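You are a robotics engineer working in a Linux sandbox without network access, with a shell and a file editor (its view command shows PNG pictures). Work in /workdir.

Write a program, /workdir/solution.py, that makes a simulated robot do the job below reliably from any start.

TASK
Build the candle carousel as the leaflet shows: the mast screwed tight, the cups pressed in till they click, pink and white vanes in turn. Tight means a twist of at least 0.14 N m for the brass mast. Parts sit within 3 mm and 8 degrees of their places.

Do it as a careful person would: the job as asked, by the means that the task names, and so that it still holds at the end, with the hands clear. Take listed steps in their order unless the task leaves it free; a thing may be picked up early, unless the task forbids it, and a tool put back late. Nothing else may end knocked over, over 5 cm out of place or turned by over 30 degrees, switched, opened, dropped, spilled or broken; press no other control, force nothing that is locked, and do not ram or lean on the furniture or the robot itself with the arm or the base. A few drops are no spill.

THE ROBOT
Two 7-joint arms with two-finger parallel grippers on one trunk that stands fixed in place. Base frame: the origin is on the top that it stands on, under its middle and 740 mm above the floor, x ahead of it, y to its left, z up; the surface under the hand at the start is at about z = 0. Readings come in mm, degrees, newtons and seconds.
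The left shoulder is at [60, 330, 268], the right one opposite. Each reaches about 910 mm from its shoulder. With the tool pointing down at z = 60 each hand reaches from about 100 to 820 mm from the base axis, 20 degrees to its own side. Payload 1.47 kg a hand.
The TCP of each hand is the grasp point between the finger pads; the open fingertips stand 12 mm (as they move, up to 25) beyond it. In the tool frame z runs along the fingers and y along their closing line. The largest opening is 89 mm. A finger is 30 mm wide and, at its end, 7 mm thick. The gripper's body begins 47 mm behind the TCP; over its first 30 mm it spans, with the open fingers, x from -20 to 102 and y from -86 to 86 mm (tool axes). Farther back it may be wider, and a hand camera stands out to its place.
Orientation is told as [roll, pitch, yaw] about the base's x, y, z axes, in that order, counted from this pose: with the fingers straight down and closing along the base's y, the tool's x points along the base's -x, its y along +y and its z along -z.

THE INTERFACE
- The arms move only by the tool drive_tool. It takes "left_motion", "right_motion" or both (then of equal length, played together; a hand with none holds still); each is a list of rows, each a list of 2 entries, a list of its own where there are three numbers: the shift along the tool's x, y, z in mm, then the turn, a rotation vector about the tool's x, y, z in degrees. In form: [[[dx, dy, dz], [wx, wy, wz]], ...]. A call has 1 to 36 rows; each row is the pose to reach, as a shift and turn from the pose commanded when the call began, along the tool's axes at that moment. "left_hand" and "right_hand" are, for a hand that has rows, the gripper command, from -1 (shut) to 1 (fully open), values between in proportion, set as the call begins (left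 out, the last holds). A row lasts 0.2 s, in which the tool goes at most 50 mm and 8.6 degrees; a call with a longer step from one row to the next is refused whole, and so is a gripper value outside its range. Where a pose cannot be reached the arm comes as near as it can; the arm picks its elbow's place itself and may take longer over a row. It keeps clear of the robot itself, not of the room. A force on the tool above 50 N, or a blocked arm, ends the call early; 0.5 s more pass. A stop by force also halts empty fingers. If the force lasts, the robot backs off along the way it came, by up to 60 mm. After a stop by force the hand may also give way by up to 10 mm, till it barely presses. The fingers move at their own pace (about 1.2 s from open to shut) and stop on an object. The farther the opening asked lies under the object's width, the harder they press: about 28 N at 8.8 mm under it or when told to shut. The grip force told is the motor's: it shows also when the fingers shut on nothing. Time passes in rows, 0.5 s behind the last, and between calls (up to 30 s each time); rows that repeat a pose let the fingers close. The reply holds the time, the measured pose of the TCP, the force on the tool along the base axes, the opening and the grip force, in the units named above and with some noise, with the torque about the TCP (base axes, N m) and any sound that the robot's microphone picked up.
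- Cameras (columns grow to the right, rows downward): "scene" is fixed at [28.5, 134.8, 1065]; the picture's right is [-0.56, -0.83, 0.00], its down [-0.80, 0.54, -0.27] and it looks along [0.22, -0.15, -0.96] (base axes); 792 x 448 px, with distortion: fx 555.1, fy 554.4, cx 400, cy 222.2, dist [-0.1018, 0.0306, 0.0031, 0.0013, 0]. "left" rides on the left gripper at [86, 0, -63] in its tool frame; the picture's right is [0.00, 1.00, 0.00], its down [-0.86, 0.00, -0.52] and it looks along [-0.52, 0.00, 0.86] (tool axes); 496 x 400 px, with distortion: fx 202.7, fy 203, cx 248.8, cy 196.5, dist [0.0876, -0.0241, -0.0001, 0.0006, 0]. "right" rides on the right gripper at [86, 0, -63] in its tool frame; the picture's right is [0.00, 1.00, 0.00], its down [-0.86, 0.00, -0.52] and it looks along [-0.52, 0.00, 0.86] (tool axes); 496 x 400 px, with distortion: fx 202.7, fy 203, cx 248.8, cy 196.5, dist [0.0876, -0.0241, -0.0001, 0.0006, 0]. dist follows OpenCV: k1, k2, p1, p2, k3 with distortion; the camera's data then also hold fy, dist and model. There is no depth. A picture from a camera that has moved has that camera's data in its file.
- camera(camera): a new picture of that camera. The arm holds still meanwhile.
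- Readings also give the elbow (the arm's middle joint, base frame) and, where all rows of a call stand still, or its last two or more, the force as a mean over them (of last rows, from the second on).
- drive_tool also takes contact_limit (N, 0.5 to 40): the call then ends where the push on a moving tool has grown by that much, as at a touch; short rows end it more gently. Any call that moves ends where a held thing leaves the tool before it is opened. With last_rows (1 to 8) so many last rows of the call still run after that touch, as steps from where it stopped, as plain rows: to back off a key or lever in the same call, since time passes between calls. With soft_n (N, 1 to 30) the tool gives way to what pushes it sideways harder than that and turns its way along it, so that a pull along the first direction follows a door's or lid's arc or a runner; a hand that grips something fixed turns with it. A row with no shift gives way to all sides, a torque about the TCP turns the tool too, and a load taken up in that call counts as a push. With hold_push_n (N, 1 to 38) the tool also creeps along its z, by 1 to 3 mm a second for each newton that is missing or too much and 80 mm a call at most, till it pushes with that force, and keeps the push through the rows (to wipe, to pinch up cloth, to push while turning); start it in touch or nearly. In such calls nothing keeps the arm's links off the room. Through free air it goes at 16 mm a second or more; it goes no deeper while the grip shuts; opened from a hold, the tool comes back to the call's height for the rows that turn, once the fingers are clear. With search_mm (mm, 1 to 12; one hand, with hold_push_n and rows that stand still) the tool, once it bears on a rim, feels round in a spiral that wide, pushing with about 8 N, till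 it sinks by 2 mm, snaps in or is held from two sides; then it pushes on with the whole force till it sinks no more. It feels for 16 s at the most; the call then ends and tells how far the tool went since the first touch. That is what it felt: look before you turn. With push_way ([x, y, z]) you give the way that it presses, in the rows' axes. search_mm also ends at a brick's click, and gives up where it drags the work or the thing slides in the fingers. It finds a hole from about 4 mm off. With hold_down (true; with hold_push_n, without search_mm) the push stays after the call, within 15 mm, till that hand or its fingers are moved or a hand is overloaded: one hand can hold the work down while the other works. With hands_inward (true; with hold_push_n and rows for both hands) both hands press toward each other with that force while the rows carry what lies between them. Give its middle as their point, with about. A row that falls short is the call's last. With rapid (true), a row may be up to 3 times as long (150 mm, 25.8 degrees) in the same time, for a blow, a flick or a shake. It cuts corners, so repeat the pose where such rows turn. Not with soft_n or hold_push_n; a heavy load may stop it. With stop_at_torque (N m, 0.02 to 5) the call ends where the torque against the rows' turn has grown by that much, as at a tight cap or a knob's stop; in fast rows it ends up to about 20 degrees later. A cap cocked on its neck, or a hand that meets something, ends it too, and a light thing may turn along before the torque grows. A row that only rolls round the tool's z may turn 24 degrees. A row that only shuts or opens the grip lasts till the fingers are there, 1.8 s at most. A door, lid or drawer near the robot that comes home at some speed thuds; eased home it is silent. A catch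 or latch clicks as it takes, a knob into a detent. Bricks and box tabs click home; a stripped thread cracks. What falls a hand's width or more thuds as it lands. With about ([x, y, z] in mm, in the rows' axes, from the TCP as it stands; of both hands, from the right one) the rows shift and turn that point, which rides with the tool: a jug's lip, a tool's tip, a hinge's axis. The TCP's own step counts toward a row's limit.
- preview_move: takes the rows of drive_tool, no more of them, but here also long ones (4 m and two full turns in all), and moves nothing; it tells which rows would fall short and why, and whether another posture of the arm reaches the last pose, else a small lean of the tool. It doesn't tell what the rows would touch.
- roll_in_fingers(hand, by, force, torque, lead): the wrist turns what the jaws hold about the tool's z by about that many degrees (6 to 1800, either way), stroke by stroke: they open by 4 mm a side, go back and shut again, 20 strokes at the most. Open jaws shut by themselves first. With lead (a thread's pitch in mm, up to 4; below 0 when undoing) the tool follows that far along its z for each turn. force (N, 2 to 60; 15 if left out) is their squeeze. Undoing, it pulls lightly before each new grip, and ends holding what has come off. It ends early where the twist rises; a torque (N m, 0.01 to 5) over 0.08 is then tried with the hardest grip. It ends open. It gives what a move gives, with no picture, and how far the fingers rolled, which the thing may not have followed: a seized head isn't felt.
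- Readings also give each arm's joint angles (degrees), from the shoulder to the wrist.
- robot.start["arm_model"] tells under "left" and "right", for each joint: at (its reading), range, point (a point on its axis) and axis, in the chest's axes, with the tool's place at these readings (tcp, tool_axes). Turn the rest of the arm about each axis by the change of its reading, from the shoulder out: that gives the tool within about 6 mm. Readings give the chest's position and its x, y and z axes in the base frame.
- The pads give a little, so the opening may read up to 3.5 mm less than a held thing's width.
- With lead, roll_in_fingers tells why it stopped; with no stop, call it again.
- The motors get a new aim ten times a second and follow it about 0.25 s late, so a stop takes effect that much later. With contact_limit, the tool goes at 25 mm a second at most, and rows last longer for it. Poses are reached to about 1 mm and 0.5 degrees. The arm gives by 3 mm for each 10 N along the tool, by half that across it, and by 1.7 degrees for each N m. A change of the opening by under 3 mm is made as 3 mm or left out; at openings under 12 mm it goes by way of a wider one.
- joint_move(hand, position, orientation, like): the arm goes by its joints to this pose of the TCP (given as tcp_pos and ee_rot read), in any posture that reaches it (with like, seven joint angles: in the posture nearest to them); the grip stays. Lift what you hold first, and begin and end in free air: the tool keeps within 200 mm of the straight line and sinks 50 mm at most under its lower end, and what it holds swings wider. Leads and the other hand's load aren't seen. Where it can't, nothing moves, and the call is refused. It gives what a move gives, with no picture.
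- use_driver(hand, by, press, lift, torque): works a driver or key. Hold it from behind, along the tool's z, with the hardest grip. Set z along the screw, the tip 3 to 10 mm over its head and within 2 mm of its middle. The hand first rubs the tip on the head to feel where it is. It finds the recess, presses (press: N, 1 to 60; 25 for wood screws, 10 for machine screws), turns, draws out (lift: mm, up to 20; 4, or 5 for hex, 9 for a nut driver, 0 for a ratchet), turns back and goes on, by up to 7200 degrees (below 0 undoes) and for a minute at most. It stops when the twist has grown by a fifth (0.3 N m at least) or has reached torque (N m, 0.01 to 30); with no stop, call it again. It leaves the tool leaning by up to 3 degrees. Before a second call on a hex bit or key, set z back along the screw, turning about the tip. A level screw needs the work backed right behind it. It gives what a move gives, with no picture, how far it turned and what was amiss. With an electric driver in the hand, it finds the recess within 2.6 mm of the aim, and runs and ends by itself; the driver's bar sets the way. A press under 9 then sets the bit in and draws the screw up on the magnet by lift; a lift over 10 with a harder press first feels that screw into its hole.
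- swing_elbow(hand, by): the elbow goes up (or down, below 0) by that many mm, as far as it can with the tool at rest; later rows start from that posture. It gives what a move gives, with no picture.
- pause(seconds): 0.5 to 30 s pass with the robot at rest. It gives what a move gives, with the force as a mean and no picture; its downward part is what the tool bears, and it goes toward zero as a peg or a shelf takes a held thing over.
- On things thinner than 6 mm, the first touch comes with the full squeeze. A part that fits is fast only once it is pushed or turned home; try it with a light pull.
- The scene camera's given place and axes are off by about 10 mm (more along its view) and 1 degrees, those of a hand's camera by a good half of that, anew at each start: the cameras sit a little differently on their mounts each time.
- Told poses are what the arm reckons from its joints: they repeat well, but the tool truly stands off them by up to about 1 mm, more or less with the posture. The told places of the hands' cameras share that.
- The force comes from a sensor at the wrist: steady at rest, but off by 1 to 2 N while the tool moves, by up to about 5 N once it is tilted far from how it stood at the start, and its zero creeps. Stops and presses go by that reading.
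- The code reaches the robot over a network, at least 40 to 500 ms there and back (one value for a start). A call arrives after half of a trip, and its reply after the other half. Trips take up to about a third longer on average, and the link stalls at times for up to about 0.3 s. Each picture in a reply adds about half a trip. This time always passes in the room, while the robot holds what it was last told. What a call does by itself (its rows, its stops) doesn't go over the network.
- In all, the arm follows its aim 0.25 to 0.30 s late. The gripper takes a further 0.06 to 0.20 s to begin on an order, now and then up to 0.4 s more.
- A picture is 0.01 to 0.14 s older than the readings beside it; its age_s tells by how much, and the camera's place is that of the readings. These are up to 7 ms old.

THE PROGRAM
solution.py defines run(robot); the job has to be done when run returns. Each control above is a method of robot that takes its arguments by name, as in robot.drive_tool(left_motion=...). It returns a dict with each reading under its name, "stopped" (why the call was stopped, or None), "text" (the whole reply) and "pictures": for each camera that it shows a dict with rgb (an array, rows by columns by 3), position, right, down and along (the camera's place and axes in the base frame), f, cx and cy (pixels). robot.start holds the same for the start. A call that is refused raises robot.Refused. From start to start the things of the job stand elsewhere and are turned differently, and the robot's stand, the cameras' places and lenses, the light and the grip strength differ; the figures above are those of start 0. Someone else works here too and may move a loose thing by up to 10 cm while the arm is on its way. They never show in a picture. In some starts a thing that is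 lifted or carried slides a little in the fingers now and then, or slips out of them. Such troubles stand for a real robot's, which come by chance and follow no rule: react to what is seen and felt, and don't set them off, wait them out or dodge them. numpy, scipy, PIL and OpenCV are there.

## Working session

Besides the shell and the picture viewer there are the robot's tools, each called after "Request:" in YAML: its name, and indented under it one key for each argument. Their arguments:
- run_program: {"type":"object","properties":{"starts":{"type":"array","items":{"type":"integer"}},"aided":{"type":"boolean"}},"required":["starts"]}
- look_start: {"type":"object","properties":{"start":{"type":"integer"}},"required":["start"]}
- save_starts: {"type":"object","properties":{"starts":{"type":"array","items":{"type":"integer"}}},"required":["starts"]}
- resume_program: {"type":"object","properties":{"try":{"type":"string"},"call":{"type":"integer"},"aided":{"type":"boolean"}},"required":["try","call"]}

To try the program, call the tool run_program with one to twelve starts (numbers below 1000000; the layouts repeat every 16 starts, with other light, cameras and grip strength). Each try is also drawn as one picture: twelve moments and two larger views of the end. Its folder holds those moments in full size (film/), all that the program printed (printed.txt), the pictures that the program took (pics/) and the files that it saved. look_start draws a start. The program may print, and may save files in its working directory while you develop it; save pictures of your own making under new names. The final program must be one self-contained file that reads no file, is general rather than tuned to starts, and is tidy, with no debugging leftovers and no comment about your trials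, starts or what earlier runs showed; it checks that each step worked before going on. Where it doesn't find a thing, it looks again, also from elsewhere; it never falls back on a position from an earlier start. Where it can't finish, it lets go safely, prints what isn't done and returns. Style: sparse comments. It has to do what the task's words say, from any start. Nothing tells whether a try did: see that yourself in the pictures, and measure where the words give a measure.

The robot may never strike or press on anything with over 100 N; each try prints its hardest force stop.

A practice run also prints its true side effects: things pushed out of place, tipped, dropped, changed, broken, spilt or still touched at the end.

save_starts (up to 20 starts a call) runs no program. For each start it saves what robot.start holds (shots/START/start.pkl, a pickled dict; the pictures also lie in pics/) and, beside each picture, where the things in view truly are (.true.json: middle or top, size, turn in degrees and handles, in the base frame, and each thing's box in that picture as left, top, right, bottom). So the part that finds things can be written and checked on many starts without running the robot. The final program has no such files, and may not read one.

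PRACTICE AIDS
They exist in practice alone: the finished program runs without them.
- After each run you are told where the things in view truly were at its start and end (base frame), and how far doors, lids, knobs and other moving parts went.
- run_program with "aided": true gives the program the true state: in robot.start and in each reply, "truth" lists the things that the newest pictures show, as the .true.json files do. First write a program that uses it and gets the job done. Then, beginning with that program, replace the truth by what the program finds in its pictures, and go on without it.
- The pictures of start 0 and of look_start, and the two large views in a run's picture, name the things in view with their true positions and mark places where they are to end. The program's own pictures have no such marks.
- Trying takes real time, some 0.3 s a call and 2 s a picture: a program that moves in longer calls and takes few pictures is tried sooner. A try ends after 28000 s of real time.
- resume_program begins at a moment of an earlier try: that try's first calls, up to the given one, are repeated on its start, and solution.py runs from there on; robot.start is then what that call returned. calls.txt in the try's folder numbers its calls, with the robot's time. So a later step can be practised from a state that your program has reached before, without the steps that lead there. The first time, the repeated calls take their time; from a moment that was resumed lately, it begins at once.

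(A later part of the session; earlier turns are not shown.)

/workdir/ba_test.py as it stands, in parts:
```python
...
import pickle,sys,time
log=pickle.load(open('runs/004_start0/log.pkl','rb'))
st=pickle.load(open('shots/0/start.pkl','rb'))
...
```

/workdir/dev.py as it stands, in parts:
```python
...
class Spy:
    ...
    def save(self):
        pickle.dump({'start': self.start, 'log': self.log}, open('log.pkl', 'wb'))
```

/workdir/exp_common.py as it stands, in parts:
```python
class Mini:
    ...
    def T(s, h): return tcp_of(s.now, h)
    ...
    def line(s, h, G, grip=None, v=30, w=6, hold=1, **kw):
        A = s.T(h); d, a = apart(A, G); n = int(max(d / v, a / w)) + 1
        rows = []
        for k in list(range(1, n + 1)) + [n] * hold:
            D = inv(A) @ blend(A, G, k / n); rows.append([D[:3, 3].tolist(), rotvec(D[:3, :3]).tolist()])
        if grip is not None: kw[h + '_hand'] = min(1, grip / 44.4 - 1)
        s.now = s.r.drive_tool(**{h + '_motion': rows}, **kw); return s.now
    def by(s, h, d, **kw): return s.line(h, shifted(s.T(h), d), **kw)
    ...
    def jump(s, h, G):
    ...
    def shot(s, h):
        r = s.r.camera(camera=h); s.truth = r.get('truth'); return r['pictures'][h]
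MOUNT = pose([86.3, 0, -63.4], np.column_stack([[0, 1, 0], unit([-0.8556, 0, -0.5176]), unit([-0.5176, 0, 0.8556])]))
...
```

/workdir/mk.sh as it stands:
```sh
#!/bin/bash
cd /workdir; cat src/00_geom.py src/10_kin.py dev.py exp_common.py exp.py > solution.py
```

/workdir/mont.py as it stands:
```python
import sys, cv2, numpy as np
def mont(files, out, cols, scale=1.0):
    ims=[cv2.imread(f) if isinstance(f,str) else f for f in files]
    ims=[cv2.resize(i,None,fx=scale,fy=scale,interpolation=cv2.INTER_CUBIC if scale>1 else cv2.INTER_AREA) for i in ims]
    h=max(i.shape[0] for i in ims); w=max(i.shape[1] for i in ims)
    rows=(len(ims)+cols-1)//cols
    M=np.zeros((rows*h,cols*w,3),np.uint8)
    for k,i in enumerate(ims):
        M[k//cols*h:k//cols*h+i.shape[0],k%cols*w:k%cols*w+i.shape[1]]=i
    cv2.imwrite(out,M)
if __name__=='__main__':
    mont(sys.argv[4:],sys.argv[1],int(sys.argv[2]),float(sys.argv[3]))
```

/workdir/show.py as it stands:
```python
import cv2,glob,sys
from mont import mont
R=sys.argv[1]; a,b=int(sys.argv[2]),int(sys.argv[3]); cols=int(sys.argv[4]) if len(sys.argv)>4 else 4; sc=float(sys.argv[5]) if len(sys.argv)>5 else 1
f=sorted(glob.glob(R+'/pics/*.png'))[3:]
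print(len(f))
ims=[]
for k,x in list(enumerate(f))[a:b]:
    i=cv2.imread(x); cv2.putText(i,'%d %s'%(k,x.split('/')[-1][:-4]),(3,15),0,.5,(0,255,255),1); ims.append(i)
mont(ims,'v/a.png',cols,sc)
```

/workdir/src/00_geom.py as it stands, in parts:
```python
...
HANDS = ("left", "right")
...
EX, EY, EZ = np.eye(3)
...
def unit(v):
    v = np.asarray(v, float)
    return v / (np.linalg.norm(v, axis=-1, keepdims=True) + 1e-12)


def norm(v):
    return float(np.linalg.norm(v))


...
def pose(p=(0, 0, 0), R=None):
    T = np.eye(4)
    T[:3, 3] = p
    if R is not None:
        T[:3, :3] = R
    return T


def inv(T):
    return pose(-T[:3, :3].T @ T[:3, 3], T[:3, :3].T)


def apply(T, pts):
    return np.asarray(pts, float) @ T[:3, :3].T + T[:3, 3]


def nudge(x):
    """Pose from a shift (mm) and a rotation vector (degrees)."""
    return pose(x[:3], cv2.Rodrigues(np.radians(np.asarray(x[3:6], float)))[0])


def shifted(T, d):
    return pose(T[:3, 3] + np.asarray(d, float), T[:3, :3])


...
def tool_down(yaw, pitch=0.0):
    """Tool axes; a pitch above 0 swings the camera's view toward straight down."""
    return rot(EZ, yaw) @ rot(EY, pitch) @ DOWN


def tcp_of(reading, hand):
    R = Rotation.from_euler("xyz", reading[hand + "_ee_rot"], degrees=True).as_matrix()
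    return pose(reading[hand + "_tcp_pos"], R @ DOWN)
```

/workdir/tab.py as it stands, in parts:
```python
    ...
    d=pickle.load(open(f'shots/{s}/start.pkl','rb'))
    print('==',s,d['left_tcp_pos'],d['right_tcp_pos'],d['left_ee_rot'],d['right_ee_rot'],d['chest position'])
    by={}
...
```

```bash
cd /workdir; R=$(ls -d runs/*start0 | tail -1); grep -E "REFUSED|no ik|'[a-z]*_hand': -1|\['" $R/trace.txt | cut -c1-400; python3 show.py $R 0 24 6 0.66
```

```text
# 6 drive_tool {'right_motion': (2, [[0, 0, 0], [0, 0, 0]]), 'right_hand': -1.0} t 11.4 ([428.7, -46.6, 55.8], [-0.2, 0.1, -89.8], 'F', [0.5, 0.6, 0.2], 'M', [-0.06, -0.05, -0.01], 'gap', 12.0, 27.9, 'q', [37, 15, 1, 129, 0, 36, -53]) []
# 33 drive_tool {'right_motion': (2, [[0, 0, 0], [0, 0, 0]]), 'right_hand': -1.0} t 64.4 ([228.9, -140.5, 88.4], [0.0, -0.1, -89.8], 'F', [-0.2, 0.0, 0.2], 'M', [-0.01, -0.05, 0.0], 'gap', 16.0, 27.8, 'q', [48, -30, 0, 170, 0, 40, -42]) []
# 54 drive_tool {'left_motion': (2, [[0, 0, 0], [0, 0, 0]]), 'left_hand': -1.0} t 110.0 ([99.8, 198.0, 134.7], [0.0, 0.1, 0.0], 'F', [-0.7, 0.1, -0.1], 'M', [-0.01, -0.11, 0.0], 'gap', 0.0, 20.1, 'q', [52, -89, 24, 181, 24, 88, -129]) []
# 66 drive_tool {'left_motion': (9, [[-0.0, 0.6, 227.7], [-0.2, 0.1, -0.2]])} t 135.8 ([99.8, 197.2, 101.9], [0.1, 0.2, -0.1], 'F', [-0.5, 0.3, 0.0], 'M', [-0.04, -0.07, 0.0], 'gap', 0.0, 20.3, 'q', [120, -116, -58, 181, -57, 115, -58]) ['left hand out of reach, approached as far as the arm can: row 8 (row 8: joint 2, 4 at its end (1 is at the shoulder); short by 29.0 mm and 0.0 degrees)']
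# 67 drive_tool {'left_motion': (3, [[-0.4, 0.7, 59.9], [0.1, -0.2, -0.1]]), 'contact_limit': 5} t 136.8 ([100.6, 196.7, 98.5], [0.5, 0.2, 0.1], 'F', [-0.3, 0.4, 0.1], 'M', [-0.06, -0.04, 0.0], 'gap', 0.0, 20.1, 'q', [121, -116, -60, 181, -59, 116, -58]) ['left hand out of reach, approached as far as the arm can: row 1 (row 1: joint 2, 4 at its end (1 is at the shoulder); short by 27.0 mm and 0.0 
# 75 drive_tool {'left_motion': (2, [[0, 0, 0], [0, 0, 0]]), 'left_hand': -1.0} t 152.1 ([274.3, 349.5, 65.4], [-0.1, 0.3, 89.9], 'F', [-0.4, 0.2, 0.1], 'M', [-0.03, -0.06, -0.01], 'gap', 12.9, 27.6, 'q', [-6, -37, 0, 179, 1, 38, -96]) []
# 96 drive_tool {'left_motion': (2, [[0, 0, 0], [0, 0, 0]]), 'left_hand': -1.0} t 195.9 ([377.0, 364.4, 34.2], [0.1, 0.2, 0.0], 'F', [-0.6, 0.3, 0.2], 'M', [-0.04, -0.1, 0.0], 'gap', 58.0, 27.0, 'q', [76, -60, -90, 153, -75, 64, -135]) []
# 105 drive_tool {'left_motion': (8, [[3.6, 2.0, 0.4], [0.2, -1.1, -39.7]])} t 213.1 ([368.8, -5.4, 313.5], [-2.8, 2.1, 113.6], 'F', [-1.7, 3.5, -1.3], 'M', [-0.29, -0.17, -0.02], 'gap', 58.0, 26.9, 'q', [42, -7, 6, 111, -1, 73, -18]) ['stops so far: 1, the hardest at 50 N', 'stopped in row 7 (left hand): the force on the tool passed its limit at 50 N (the readings are from after the stop); the co
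# 107 drive_tool {'right_motion': (5, [[52.5, 12.5, -91.8], [1.2, 2.4, -1.9]])} t 215.3 ([379.1, -171.5, 341.0], [-1.0, -58.5, 90.5], 'F', [0.2, 0.5, -0.3], 'M', [-0.01, 0.0, 0.07], 'gap', 40.0, 0.1, 'q', [-5, -29, -3, 141, 57, 84, 68]) ['stops so far: 1, the hardest at 50 N']
# 108 joint_move {'hand': 'right', 'position': [350.0, -380.0, 350.0], 'orientation': [0.0, 0.0, -89.99999999990997], 'like': [-9.9, -35.6, 0.0, 128.5, -0.0, 87.1, -99.8]} t 219.6 ([350.4, -379.8, 350.3], [0.2, 0.2, -90.0], 'F', [-0.2, 0.1, 0.2], 'M', [-0.01, -0.02, 0.0], 'gap', 40.0, 0.3, 'q', [-10, -36, 0, 128, 0, 87, -100]) ['stops so far: 1, the hardest at 50 N']
# 109 joint_move {'hand': 'left', 'position': [377.0, 364.0, 300.0], 'orientation': [0.0, 0.0, 0.0], 'like': [-60.1, -43.7, 38.6, 132.5, 25.7, 84.8, 147.4]} t 223.8 ([377.2, 364.0, 300.1], [0.2, 0.0, 0.0], 'F', [-0.7, -0.2, -0.3], 'M', [0.04, -0.11, -0.01], 'gap', 58.0, 27.3, 'q', [-60, -44, 39, 132, 26, 85, 147]) ['stops so far: 1, the hardest at 50 N']
# 110 drive_tool {'left_motion': (9, [[0.2, -0.8, 236.1], [0.2, 0.0, 0.0]])} t 226.4 ([376.7, 363.1, 63.8], [-0.3, -0.1, -0.1], 'F', [-0.9, 0.0, -0.4], 'M', [0.01, -0.14, -0.01], 'gap', 58.0, 26.9, 'q', [-68, -22, 68, 157, 36, 37, 147]) ['stops so far: 1, the hardest at 50 N']
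# 111 drive_tool {'left_motion': (2, [[-0.2, 1.1, 29.8], [-0.3, 0.1, -0.1]]), 'contact_limit': 5} t 228.6 ([377.6, 364.1, 34.3], [0.3, 0.1, -0.1], 'F', [-0.8, 0.1, -0.5], 'M', [0.0, -0.11, -0.01], 'gap', 58.0, 26.7, 'q', [-80, -14, 81, 158, 30, 27, 152]) ['stops so far: 1, the hardest at 50 N']
# 112 drive_tool {'left_motion': (2, [[0, 0, 0], [0, 0, 0]]), 'left_hand': 0.6891891891891893} t 230.3 ([377.5, 364.2, 34.3], [0.3, 0.2, -0.1], 'F', [-0.8, 0.3, -0.4], 'M', [-0.03, -0.12, -0.01], 'gap', 75.6, 0.0, 'q', [-80, -14, 81, 158, 30, 27, 152]) ['stops so far: 1, the hardest at 50 N']
# 113 drive_tool {'left_motion': (11, [[1.5, 1.3, -285.7], [0.3, -0.2, -0.1]])} t 233.3 ([375.8, 365.2, 320.1], [-0.1, -0.1, 0.4], 'F', [-0.8, 0.4, -0.6], 'M', [-0.05, -0.12, -0.02], 'gap', 75.6, 0.0, 'q', [-60, -43, 37, 129, 24, 88, 148]) ['stops so far: 1, the hardest at 50 N']
# 114 joint_move {'hand': 'left', 'position': [350.0, 380.0, 350.0], 'orientation': [0.0, 0.0, 89.99999999990997], 'like': [-9.8, -35.5, 0.0, 128.5, 0.0, 87.1, -99.8]} t 239.1 ([349.8, 380.3, 350.4], [0.0, 0.1, 90.0], 'F', [-0.7, 0.3, -0.5], 'M', [-0.03, -0.11, -0.01], 'gap', 75.6, 0.0, 'q', [-9, -36, 0, 128, 0, 87, -100]) ['stops so far: 1, the hardest at 50 N']
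# 115 joint_move {'hand': 'left', 'position': [380.0, 276.0, 300.0], 'orientation': [0.0, 0.0, 0.0], 'like': [57.5, -39.3, -35.4, 132.1, -21.8, 82.3, -148.2]} t 241.4 ([379.9, 276.3, 299.3], [0.2, 0.0, -0.1], 'F', [-0.5, 0.4, -0.3], 'M', [-0.06, -0.08, 0.0], 'gap', 75.6, 0.1, 'q', [57, -39, -35, 132, -22, 82, -149]) ['stops so far: 1, the hardest at 50 N']
# 116 drive_tool {'left_motion': (5, [[-0.1, -0.6, 99.3], [0.2, 0.0, -0.1]]), 'left_hand': -0.32432432432432434} t 243.2 ([379.8, 275.9, 200.9], [0.0, -0.1, 0.0], 'F', [-0.7, 0.2, 0.0], 'M', [-0.02, -0.11, -0.01], 'gap', 30.5, 0.1, 'q', [55, -36, -41, 146, -25, 65, -148]) ['stops so far: 1, the hardest at 50 N']
# 118 drive_tool {'left_motion': (7, [[-0.1, 0.1, 50.9], [0.0, 0.1, 0.0]])} t 245.8 ([380.2, 275.8, 149.9], [0.0, -0.1, 0.0], 'F', [-0.9, 0.4, -0.3], 'M', [-0.05, -0.13, -0.01], 'gap', 30.5, 0.0, 'q', [56, -31, -46, 151, -27, 55, -149]) ['stops so far: 1, the hardest at 50 N']
# 119 drive_tool {'left_motion': (2, [[0, 0, 0], [0, 0, 0]]), 'left_hand': -1.0} t 247.6 ([380.2, 275.9, 149.9], [-0.4, 0.1, -0.1], 'F', [-0.9, 0.7, -0.2], 'M', [0.01, -0.13, 0.0], 'gap', 8.1, 28.0, 'q', [56, -31, -46, 151, -27, 55, -149]) ['stops so far: 1, the hardest at 50 N']
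# 120 drive_tool {'left_motion': (7, [[0.5, -0.9, -150.1], [-0.4, -0.1, -0.1]])} t 249.8 ([379.6, 275.0, 299.9], [0.2, 0.1, 0.0], 'F', [-0.7, -0.2, -1.4], 'M', [0.03, -0.11, -0.02], 'gap', 8.1, 27.7, 'q', [57, -39, -35, 132, -21, 82, -149]) ['stops so far: 1, the hardest at 50 N']
# 121 joint_move {'hand': 'left', 'position': [380.0, 60.0, 420.0], 'orientation': [0.0, 0.0, 89.99999999990997], 'like': [40.2, -8.9, -0.0, 94.9, -0.0, 94.0, -49.8]} t 252.7 ([379.6, 60.3, 420.5], [0.0, 0.0, 90.0], 'F', [-0.7, 0.4, -1.6], 'M', [-0.06, -0.1, -0.01], 'gap', 8.1, 28.1, 'q', [44, -9, -4, 95, -1, 94, -49]) ['stops so far: 1, the hardest at 50 N']
# 122 drive_tool {'left_motion': (4, [[60.3, -0.4, 30.5], [0.0, 0.0, 0.0]])} t 254.3 ([380.2, -0.2, 389.4], [0.0, 0.0, 89.9], 'F', [-0.8, 0.3, -1.8], 'M', [-0.04, -0.12, -0.01], 'gap', 8.1, 28.6, 'q', [46, -2, 0, 93, 0, 89, -44]) ['stops so far: 1, the hardest at 50 N']
# 124 joint_move {'hand': 'right', 'position': [380.0, -191.08415705734984, 341.0232374993657], 'orientation': [-6.242792728776591e-11, -58.82792468257183, 90.00000000005343], 'like': [-9.2, -27.7, -2.7, 139.6, 55.8, 87.7, 65.6]} t 258.9 ([380.5, -190.4, 341.0], [-0.2, -58.8, 90.3], 'F', [-0.2, 0.4, -0.4], 'M', [0.02, -0.04, 0.02], 'gap', 40.0, 0.1, 'q', [-9, -28, -2, 140, 56, 88, 66]) ['stops so 
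# 125 drive_tool {'right_motion': (5, [[-61.8, 0.2, 102.0], [0.1, -0.0, 0.2]])} t 260.9 ([380.4, -71.4, 341.3], [0.0, -58.7, 89.9], 'F', [-0.1, 0.2, 0.2], 'M', [-0.04, -0.02, 0.03], 'gap', 40.0, 0.0, 'q', [-2, -29, 12, 141, 68, 73, 73]) ['stops so far: 1, the hardest at 50 N']
# 126 drive_tool {'left_motion': (2, [[0.1, 0.2, -0.4], [0.0, 0.0, -0.1]])} t 262.0 ([380.2, 0.2, 389.9], [0.0, 0.0, 89.9], 'F', [-0.8, 0.2, -1.6], 'M', [-0.03, -0.12, -0.01], 'gap', 8.1, 28.2, 'q', [46, -2, 0, 93, 0, 89, -44]) ['stops so far: 1, the hardest at 50 N']
# 128 drive_tool {'right_motion': (5, [[62.6, -0.0, -102.4], [-0.1, -0.1, -0.1]])} t 264.2 ([379.8, -192.0, 340.9], [0.4, -59.1, 89.7], 'F', [-0.6, 0.4, 0.3], 'M', [-0.08, -0.07, -0.03], 'gap', 40.0, 0.1, 'q', [-8, -28, -3, 140, 56, 88, 66]) ['stops so far: 1, the hardest at 50 N']
# 129 joint_move {'hand': 'right', 'position': [350.0, -380.0, 350.0], 'orientation': [0.0, 0.0, -89.99999999990997], 'like': [-9.9, -35.6, 0.0, 128.5, -0.0, 87.1, -99.8]} t 268.5 ([350.5, -379.1, 350.1], [0.1, 0.0, -90.1], 'F', [-0.6, 0.2, 0.4], 'M', [-0.02, -0.08, 0.0], 'gap', 40.0, 0.1, 'q', [-9, -36, 0, 128, 0, 87, -99]) ['stops so far: 1, the hardest at 50 N']
# 130 joint_move {'hand': 'left', 'position': [380.0, 276.0, 300.0], 'orientation': [0.0, 0.0, 0.0], 'like': [57.5, -39.3, -35.4, 132.1, -21.8, 82.3, -148.2]} t 271.5 ([379.8, 276.5, 300.1], [-0.1, 0.0, 0.0], 'F', [-0.8, 0.3, -1.4], 'M', [-0.04, -0.13, 0.0], 'gap', 8.1, 27.7, 'q', [56, -39, -34, 132, -21, 82, -149]) ['stops so far: 1, the hardest at 50 N']
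# 131 drive_tool {'left_motion': (6, [[-0.2, -0.3, 120.1], [-0.1, 0.0, 0.0]])} t 273.6 ([379.8, 275.8, 179.7], [-0.1, 0.0, 0.1], 'F', [-0.8, 0.3, -1.6], 'M', [-0.04, -0.12, 0.0], 'gap', 8.1, 28.0, 'q', [56, -35, -43, 148, -26, 61, -148]) ['stops so far: 1, the hardest at 50 N']
# 132 drive_tool {'left_motion': (2, [[-0.2, 0.3, 29.7], [-0.1, 0.0, 0.1]]), 'contact_limit': 5} t 275.8 ([380.4, 276.0, 150.2], [-0.1, 0.0, 0.1], 'F', [-0.7, 0.1, -1.6], 'M', [-0.01, -0.11, -0.01], 'gap', 8.1, 27.5, 'q', [56, -31, -46, 151, -27, 55, -149]) ['stops so far: 1, the hardest at 50 N']
# 133 drive_tool {'left_motion': (2, [[0, 0, 0], [0, 0, 0]]), 'left_hand': -0.32432432432432434} t 277.4 ([380.4, 275.9, 150.3], [0.3, -0.3, 0.1], 'F', [-0.7, 0.4, 0.1], 'M', [-0.06, -0.1, -0.01], 'gap', 30.0, 0.0, 'q', [56, -31, -45, 152, -27, 55, -148]) ['stops so far: 1, the hardest at 50 N']
# 134 drive_tool {'left_motion': (7, [[-0.5, 1.0, -169.7], [0.3, 0.3, 0.1]])} t 279.6 ([381.5, 276.5, 320.6], [-0.1, 0.1, 0.0], 'F', [-0.9, 0.0, 0.1], 'M', [0.0, -0.14, -0.01], 'gap', 30.0, 0.2, 'q', [57, -38, -34, 128, -20, 85, -149]) ['stops so far: 1, the hardest at 50 N']
# 135 joint_move {'hand': 'left', 'position': [350.0, 380.0, 350.0], 'orientation': [0.0, 0.0, 89.99999999990997], 'like': [-9.8, -35.5, 0.0, 128.5, 0.0, 87.1, -99.8]} t 281.9 ([350.4, 380.5, 350.0], [0.0, 0.1, 90.1], 'F', [-0.7, 0.3, -0.1], 'M', [-0.04, -0.1, -0.01], 'gap', 30.0, 0.0, 'q', [-10, -35, 0, 128, 0, 87, -100]) ['stops so far: 1, the hardest at 50 N']
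22
```

View /workdir/v/a.png

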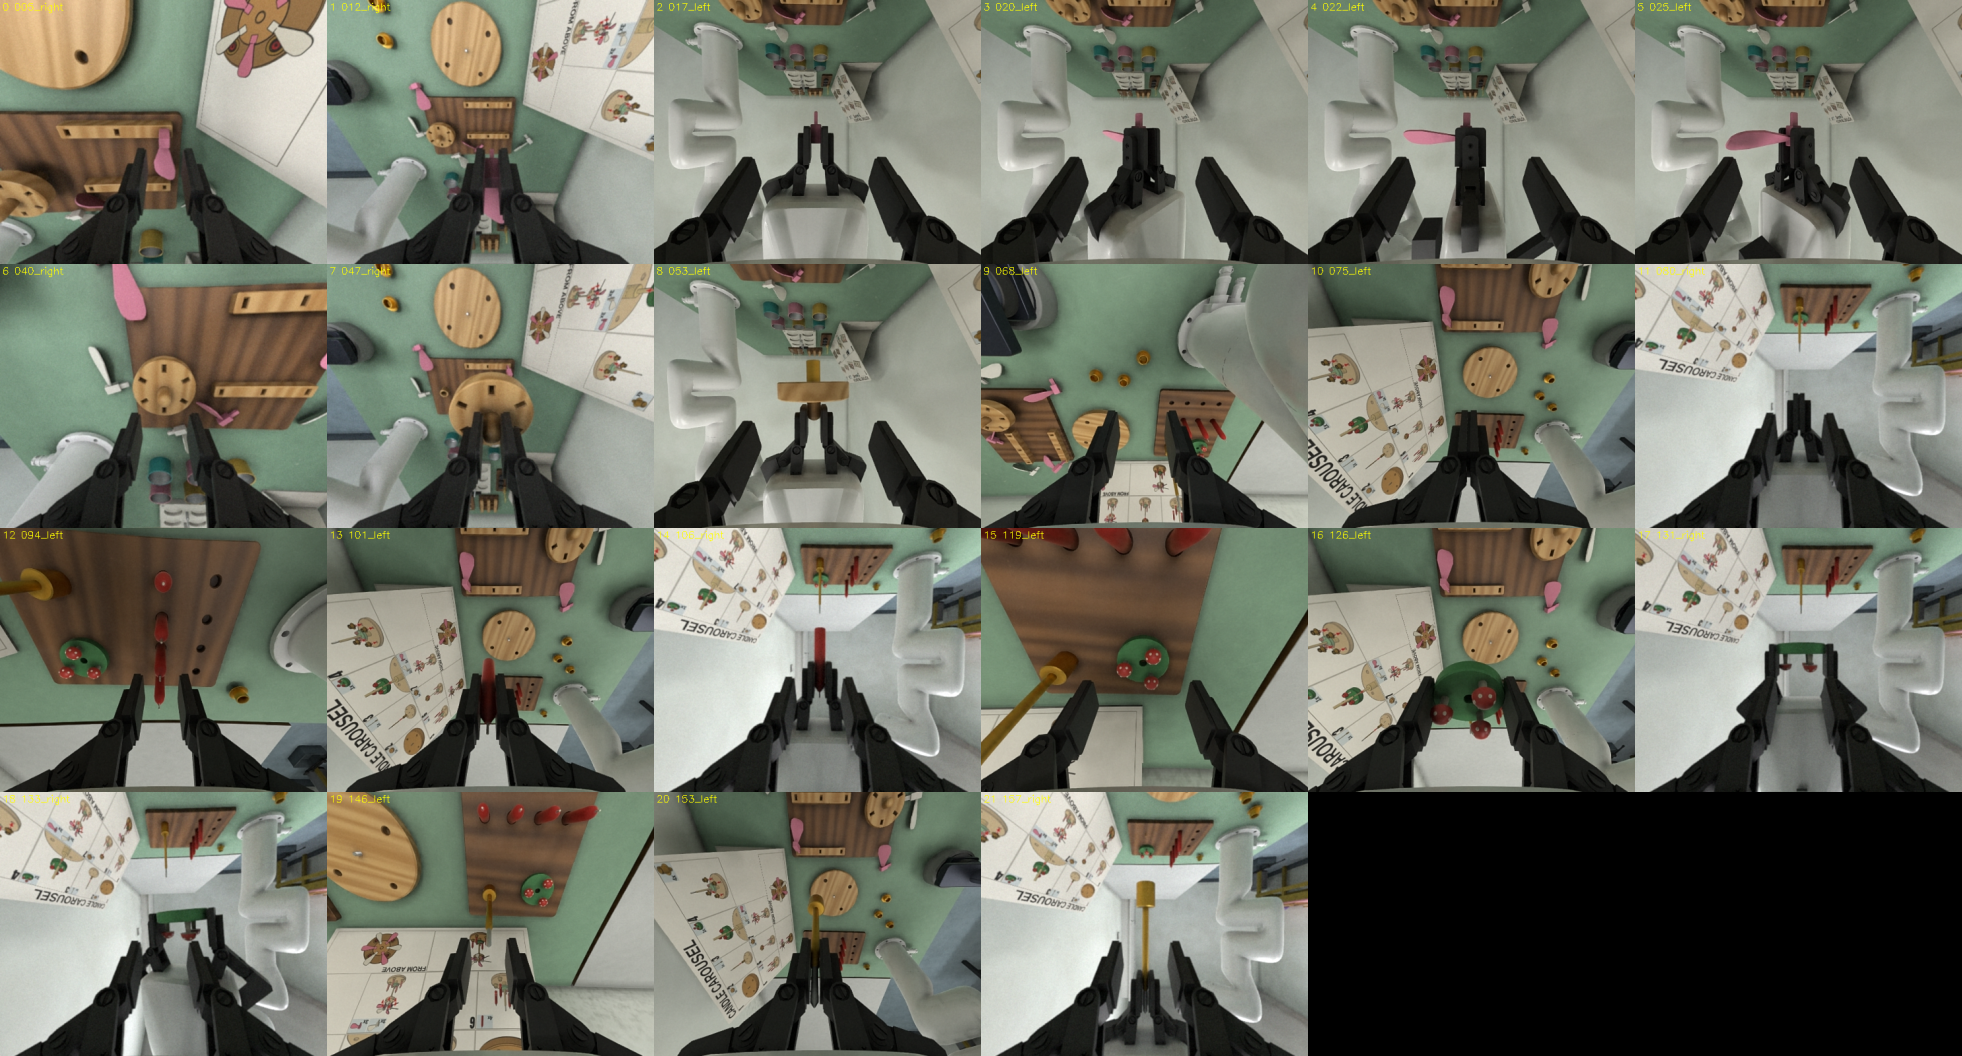

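```bash
cd /workdir; cat > rect.py <<'E'
exec(open('src/00_geom.py').read())
import pickle
from mont import mont
def Tc(p):
    R=np.column_stack([p['right'],p['down'],p['along']]); u,_,v=np.linalg.svd(R); return pose(p['position'],u@v)
def K(p): return np.array([[p['f'],0,p['cx']],[0,p['fy'],p['cy']],[0,0,1]])
def proj(p,X,corr=np.zeros(6)):
    c=apply(inv(Tc(p)@nudge(corr)),X.reshape(-1,3)); x=c[:,:2]/c[:,2:]; k1,k2,p1,p2,k3=p['dist']; r=(x**2).sum(1); f=1+k1*r+k2*r*r
    u=x[:,0]*f+2*p1*x[:,0]*x[:,1]+p2*(r+2*x[:,0]**2); v=x[:,1]*f+p1*(r+2*x[:,1]**2)+2*p2*x[:,0]*x[:,1]
    return np.stack([u*p['f']+p['cx'],v*p['fy']+p['cy']],1).reshape(X.shape[:-1]+(2,))
def rect(p,O,a,b,ra,rb,s=6,corr=np.zeros(6),gain=1.0,step=10):
    A,B=np.meshgrid(np.arange(ra[0],ra[1],1/s),np.arange(rb[1],rb[0],-1/s))
    X=np.array(O,float)+A[...,None]*np.array(a)+B[...,None]*np.array(b)
    uv=proj(p,X,corr).astype(np.float32)
    im=cv2.remap(p['rgb'][...,::-1].copy(),uv[...,0],uv[...,1],cv2.INTER_CUBIC)
    im=(255*(im/255.)**(1/gain)).astype(np.uint8)
    for x in range(int(np.ceil(ra[0]/step))*step,int(ra[1]),step):
        cv2.putText(im,str(x),(int((x-ra[0])*s)-8,12),0,.4,(255,0,0),1)
        for y in range(int(np.ceil(rb[0]/step))*step,int(rb[1]),step):
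            cv2.circle(im,(int((x-ra[0])*s),int((rb[1]-y)*s)),1,(255,0,0),-1)
    for y in range(int(np.ceil(rb[0]/step))*step,int(rb[1]),step): cv2.putText(im,str(y),(0,int((rb[1]-y)*s)+4),0,.4,(255,0,0),1)
    return im
def pics(run):
    L=pickle.load(open(run+'/log.pkl','rb')); out=[]; now=L['start']
    for n,kw,r in L['log']:
        if 'left_tcp_pos' in r: now=r
        if n=='camera': p=dict(r['pictures'][kw['camera']]); p['now']=now; p['cam']=kw['camera']; p['truth']=r.get('truth'); out.append(p)
    return out
E
python3 - <<'E'
exec(open('rect.py').read())
P=pics('runs/006_start0')
ims=[]
for k,ra,rb in ((2,(-60,60),(-50,50)),(4,(-80,40),(-50,50)),(8,(-60,60),(-80,20)),(17,(-60,60),(-50,50)),(21,(-60,60),(-150,-50)),(14,(-60,60),(-80,20))):
    p=P[k]; h='right' if p['cam']=='left' else 'left'; T=tcp_of(p['now'],h)
    ims.append(rect(p,T[:3,3],[1,0,0],[0,0,1],ra,rb,5,gain=1.5))
mont(ims,'v/a.png',3)
E
sed -n 25,28p runs/006_start0/trace.txt | cut -c1-300
```

```text
# 21 drive_tool {'left_motion': (5, [[61.3, 0.1, -102.6], [-0.2, -0.0, -0.1]])} t 36.9 ([380.9, 171.1, 341.6], [0.1, -58.8, -90.2], 'F', [0.2, 0.2, -0.4], 'M', [-0.01, 0.06, 0.06], 'gap', 88.8, 0.0, 'q', [-3, -28, -4, 140, 57, 84, 68]) []
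# 22 joint_move {'hand': 'left', 'position': [350.0, 380.0, 350.0], 'orientation': [0.0, 0.0, 89.99999999990997], 'like': [-9.8, -35.5, 0.0, 128.5, 0.0, 87.1, -99.8]} t 41.2 ([350.5, 379.8, 349.9], [-0.1, 0.1, 90.0], 'F', [-0.3, 0.0, -0.2], 'M', [-0.01, -0.04, 0.0], 'gap', 88.8, 0.2, 'q', [-10, -36,
# 23 joint_move {'hand': 'right', 'position': [429.0, -47.0, 300.0], 'orientation': [0.0, 0.0, -89.99999999990997], 'like': [37.5, -2.8, -0.0, 108.2, -0.0, 74.6, -52.5]} t 45.0 ([429.4, -47.3, 300.5], [-0.2, 0.1, -90.3], 'F', [-0.4, 0.4, 0.2], 'M', [-0.07, -0.06, -0.01], 'gap', 12.0, 28.1, 'q', [32,
# 24 drive_tool {'right_motion': (9, [[-0.1, 0.4, 215.5], [-0.2, -0.1, -0.3]])} t 47.6 ([428.9, -46.9, 84.3], [0.3, 0.0, -89.8], 'F', [-0.2, 0.4, 0.3], 'M', [-0.05, -0.03, 0.0], 'gap', 12.0, 27.9, 'q', [37, 12, 0, 129, 0, 40, -52]) []
```

View /workdir/v/a.png

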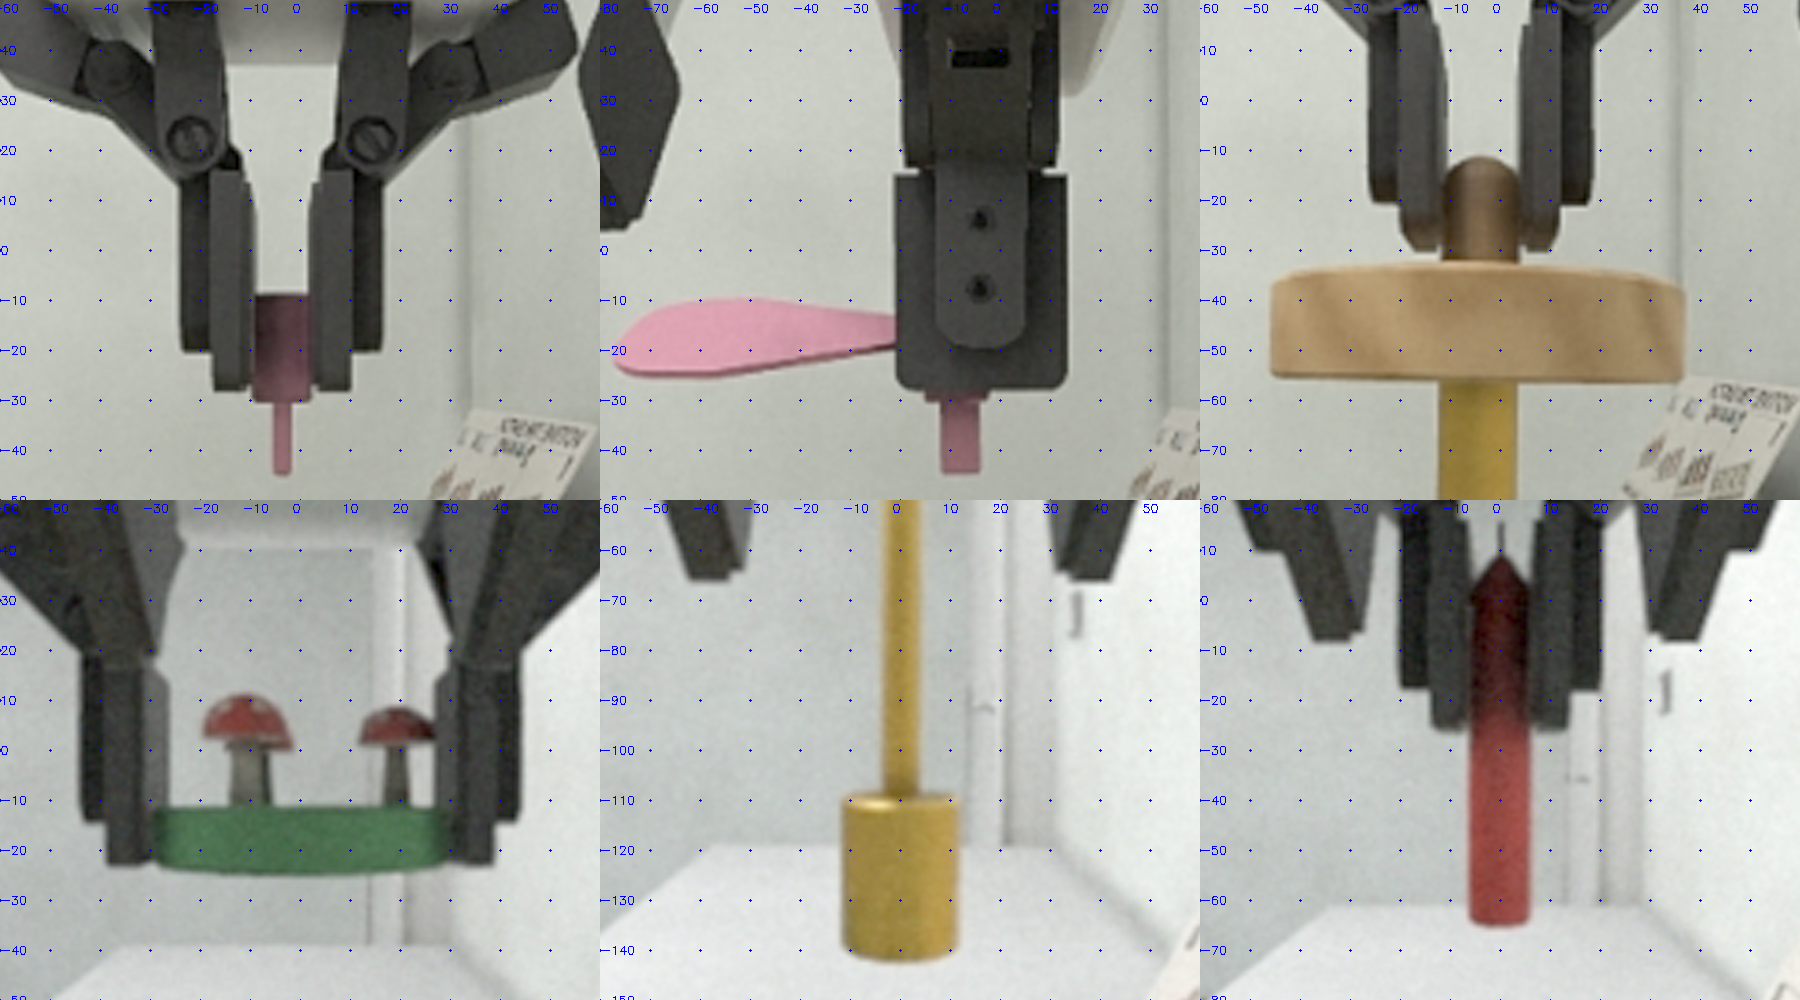

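```bash
cd /workdir; python3 - <<'E'
exec(open('rect.py').read())
L=pickle.load(open('runs/004_start0/log.pkl','rb')); P4=[list(r['pictures'].values())[0] for r in L]
P5=pics('runs/005_start0');P6=pics('runs/006_start0')
c=np.array([-1.2,1.06,0.65,0.09,0.24,-0.19])
ims=[rect(P4[8],[322,78,18],EX,EY,(-90,90),(-90,90),3,c),
rect(P4[6],[229,-141,56],EX,EY,(-45,45),(-45,45),6,c),
rect(P4[3],[229,-141,56],EX,EY,(-45,45),(-45,45),6,c),
rect(P6[1],[0,0,12],EX,EY,(160,480),(-300,20),1.68,c,step=20),
rect(P4[10],[0,0,12],EX,EY,(170,440),(200,470),2,step=20,gain=1.4),
rect(P4[9],[100,198,10],EX,EY,(-30,30),(-30,30),9,gain=1.2)]
mont(ims,'v/a.png',3)
E
```

```text
(no output)
```

View /workdir/v/a.png

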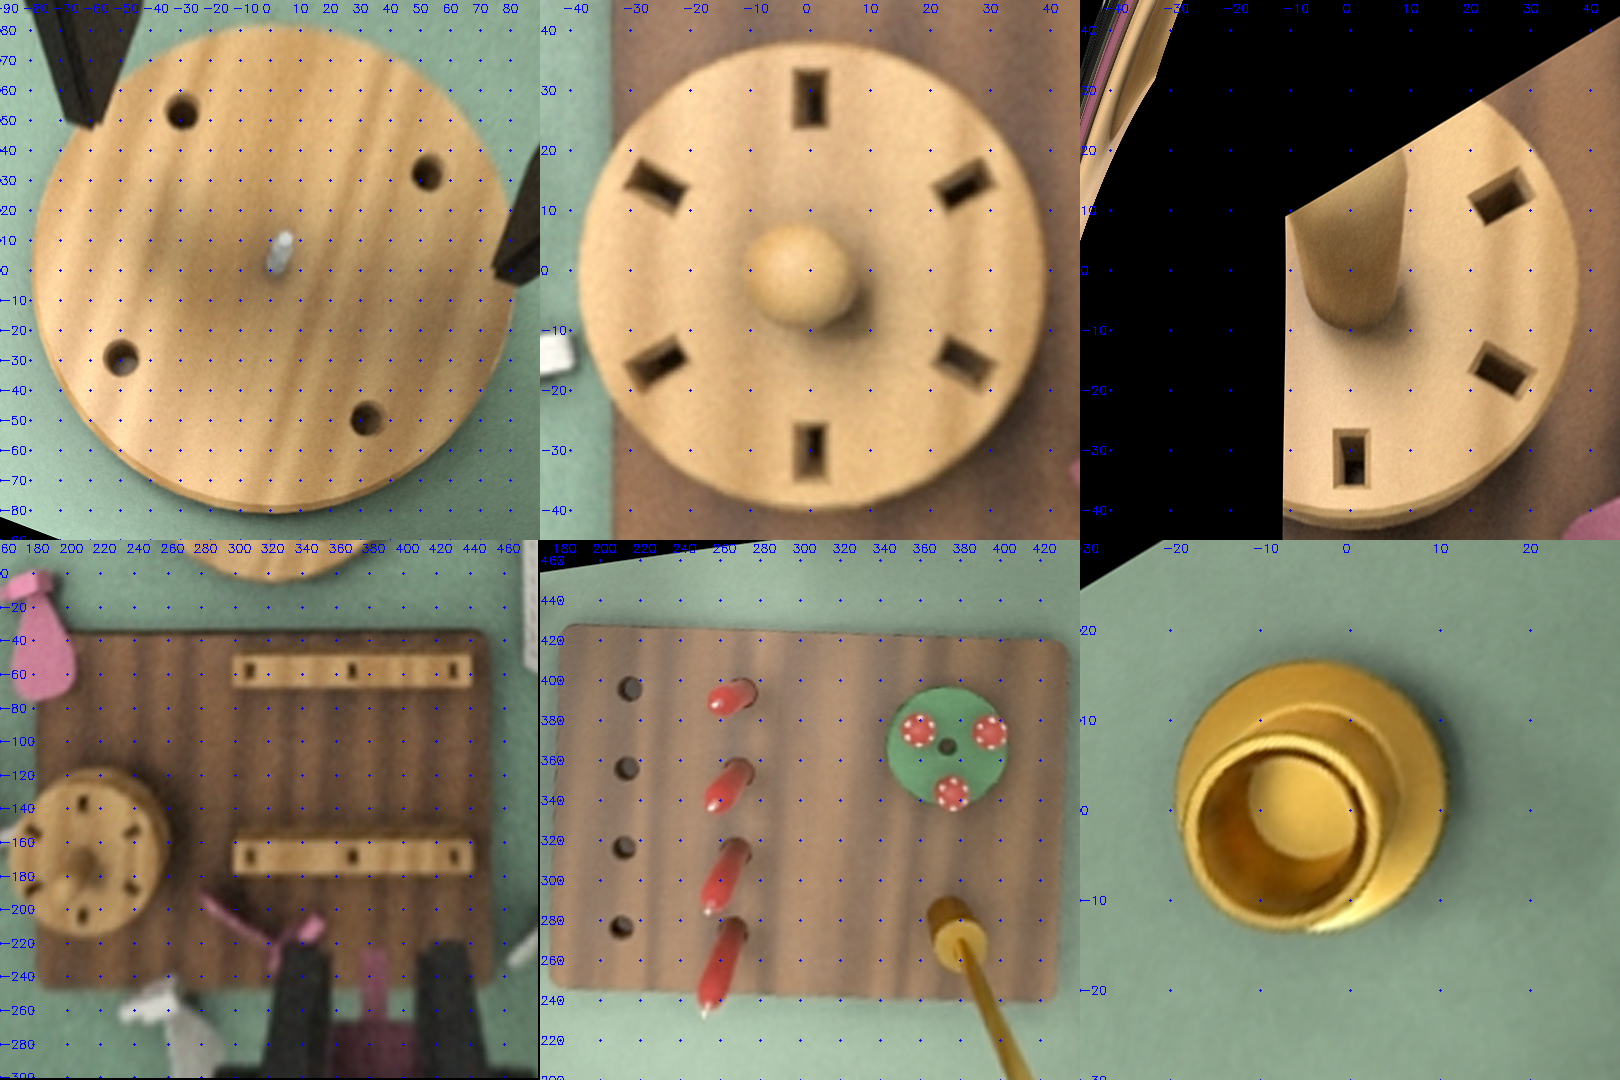

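```bash
cd /workdir; python3 - <<'E'
import cv2
from mont import mont
ims=[]
for s in range(16):
    for h in ('left','right'):
        ims.append(cv2.imread(f'shots/{s}/pics/000_{h}.png')[:290])
mont(ims,'v/a.png',6,0.66)
E
```

```text
(no output)
```

View /workdir/v/a.png

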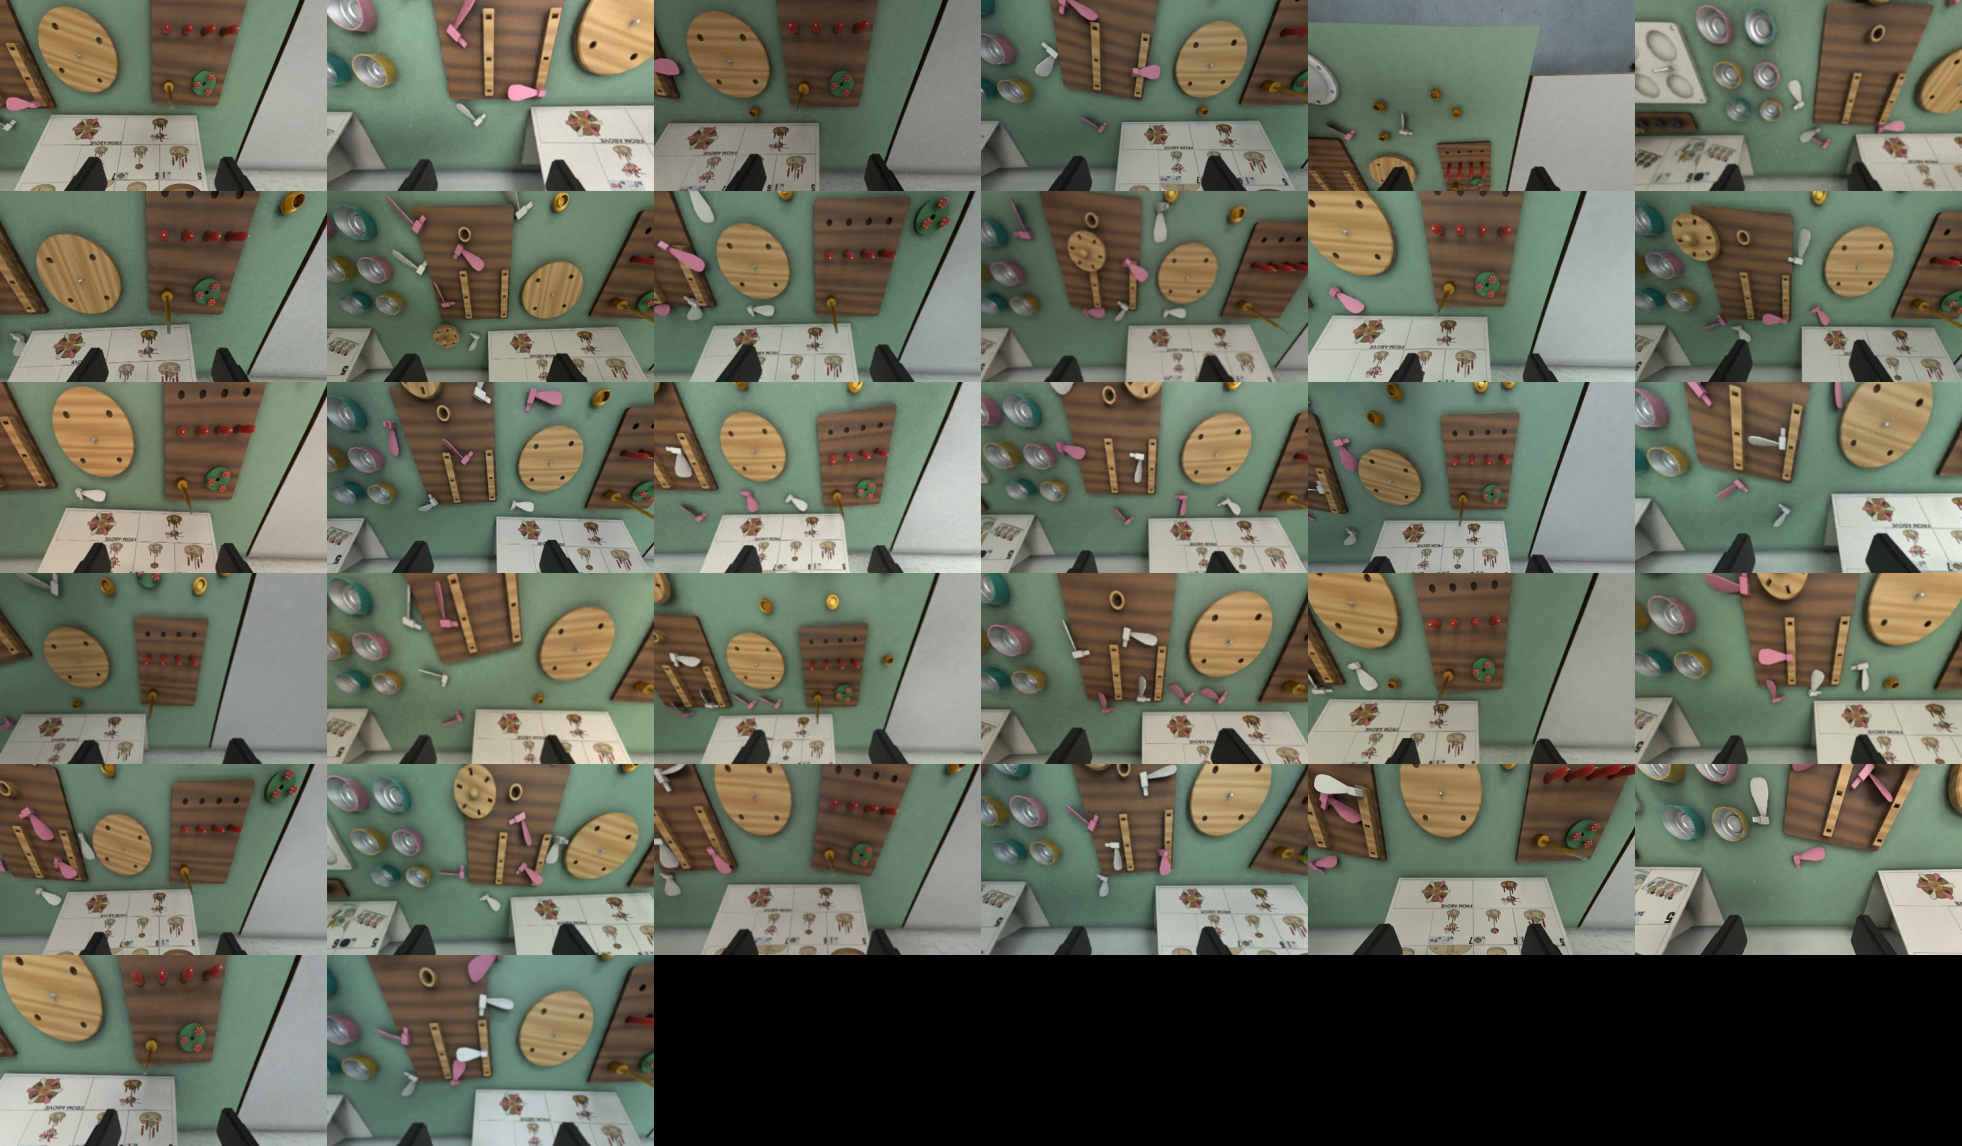

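```bash
cd /workdir; cat > exp.py <<'E'
def run(robot):
    m = Mini(robot)
    tr = {t['name']: t for t in robot.start['truth']}
    B = np.array(tr['carousel base']['centre'], float)
    def cam_at(p, yaw, pitch):
        R = tool_down(yaw, pitch); return pose(np.array(p) - R @ MOUNT[:3, 3], R)
    def park(h):
        sg = 1 if h == 'left' else -1
        m.jump(h, pose([250, sg * 620, 380], tool_down(sg * 150)))
    try:
        for h in HANDS: m.by(h, [0, 0, 380 - m.T(h)[2, 3]])
        park('right')
        for h, sg in (('left', 1), ('right', -1)):
            ys = (630, 420, 210) if sg > 0 else (-420, -210, 0)
            for y in ys:
                if m.jump(h, cam_at([480, y, 360], sg * 180 + (y - sg * 330) / 8, 15)): m.by(h, [0, 0, 0], hold=0); m.shot(h)
            for y in ys[::-1]:
                if m.jump(h, cam_at([250, y, 360], sg * 70 + (y - sg * 330) / 8, 15)): m.by(h, [0, 0, 0], hold=0); m.shot(h)
            park(h)
        # close views of some vanes
        for t in robot.start['truth']:
            if 'vane' not in t['name']: continue
            c = np.array(t['centre'], float)
            h = 'right' if norm(c[:2] - [60, -330]) < 600 and norm(c[:2] - [60, -330]) > 200 else 'left'
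            if h == 'left' and not 200 < norm(c[:2] - [60, 330]) < 620: continue
            if h == 'left' : park('right')
            sg = 1 if h == 'left' else -1
            for k, yaw in enumerate((sg * 50, sg * 140, sg * 230)):
                R = tool_down(yaw, 0); C = R @ MOUNT[:3, :3]
                G = cam_at(c - 215 * unit(C[:, 2] - 0.1 * C[:, 1]), yaw, 0)
                if k == 0: m.jump(h, shifted(G, [0, 0, 180]))
                m.line(h, G); m.shot(h)
            m.by(h, [0, 0, 180])
            if h == 'left': park(h)
    finally:
        m.r.save()
E
./mk.sh
```

```text
(no output)
```

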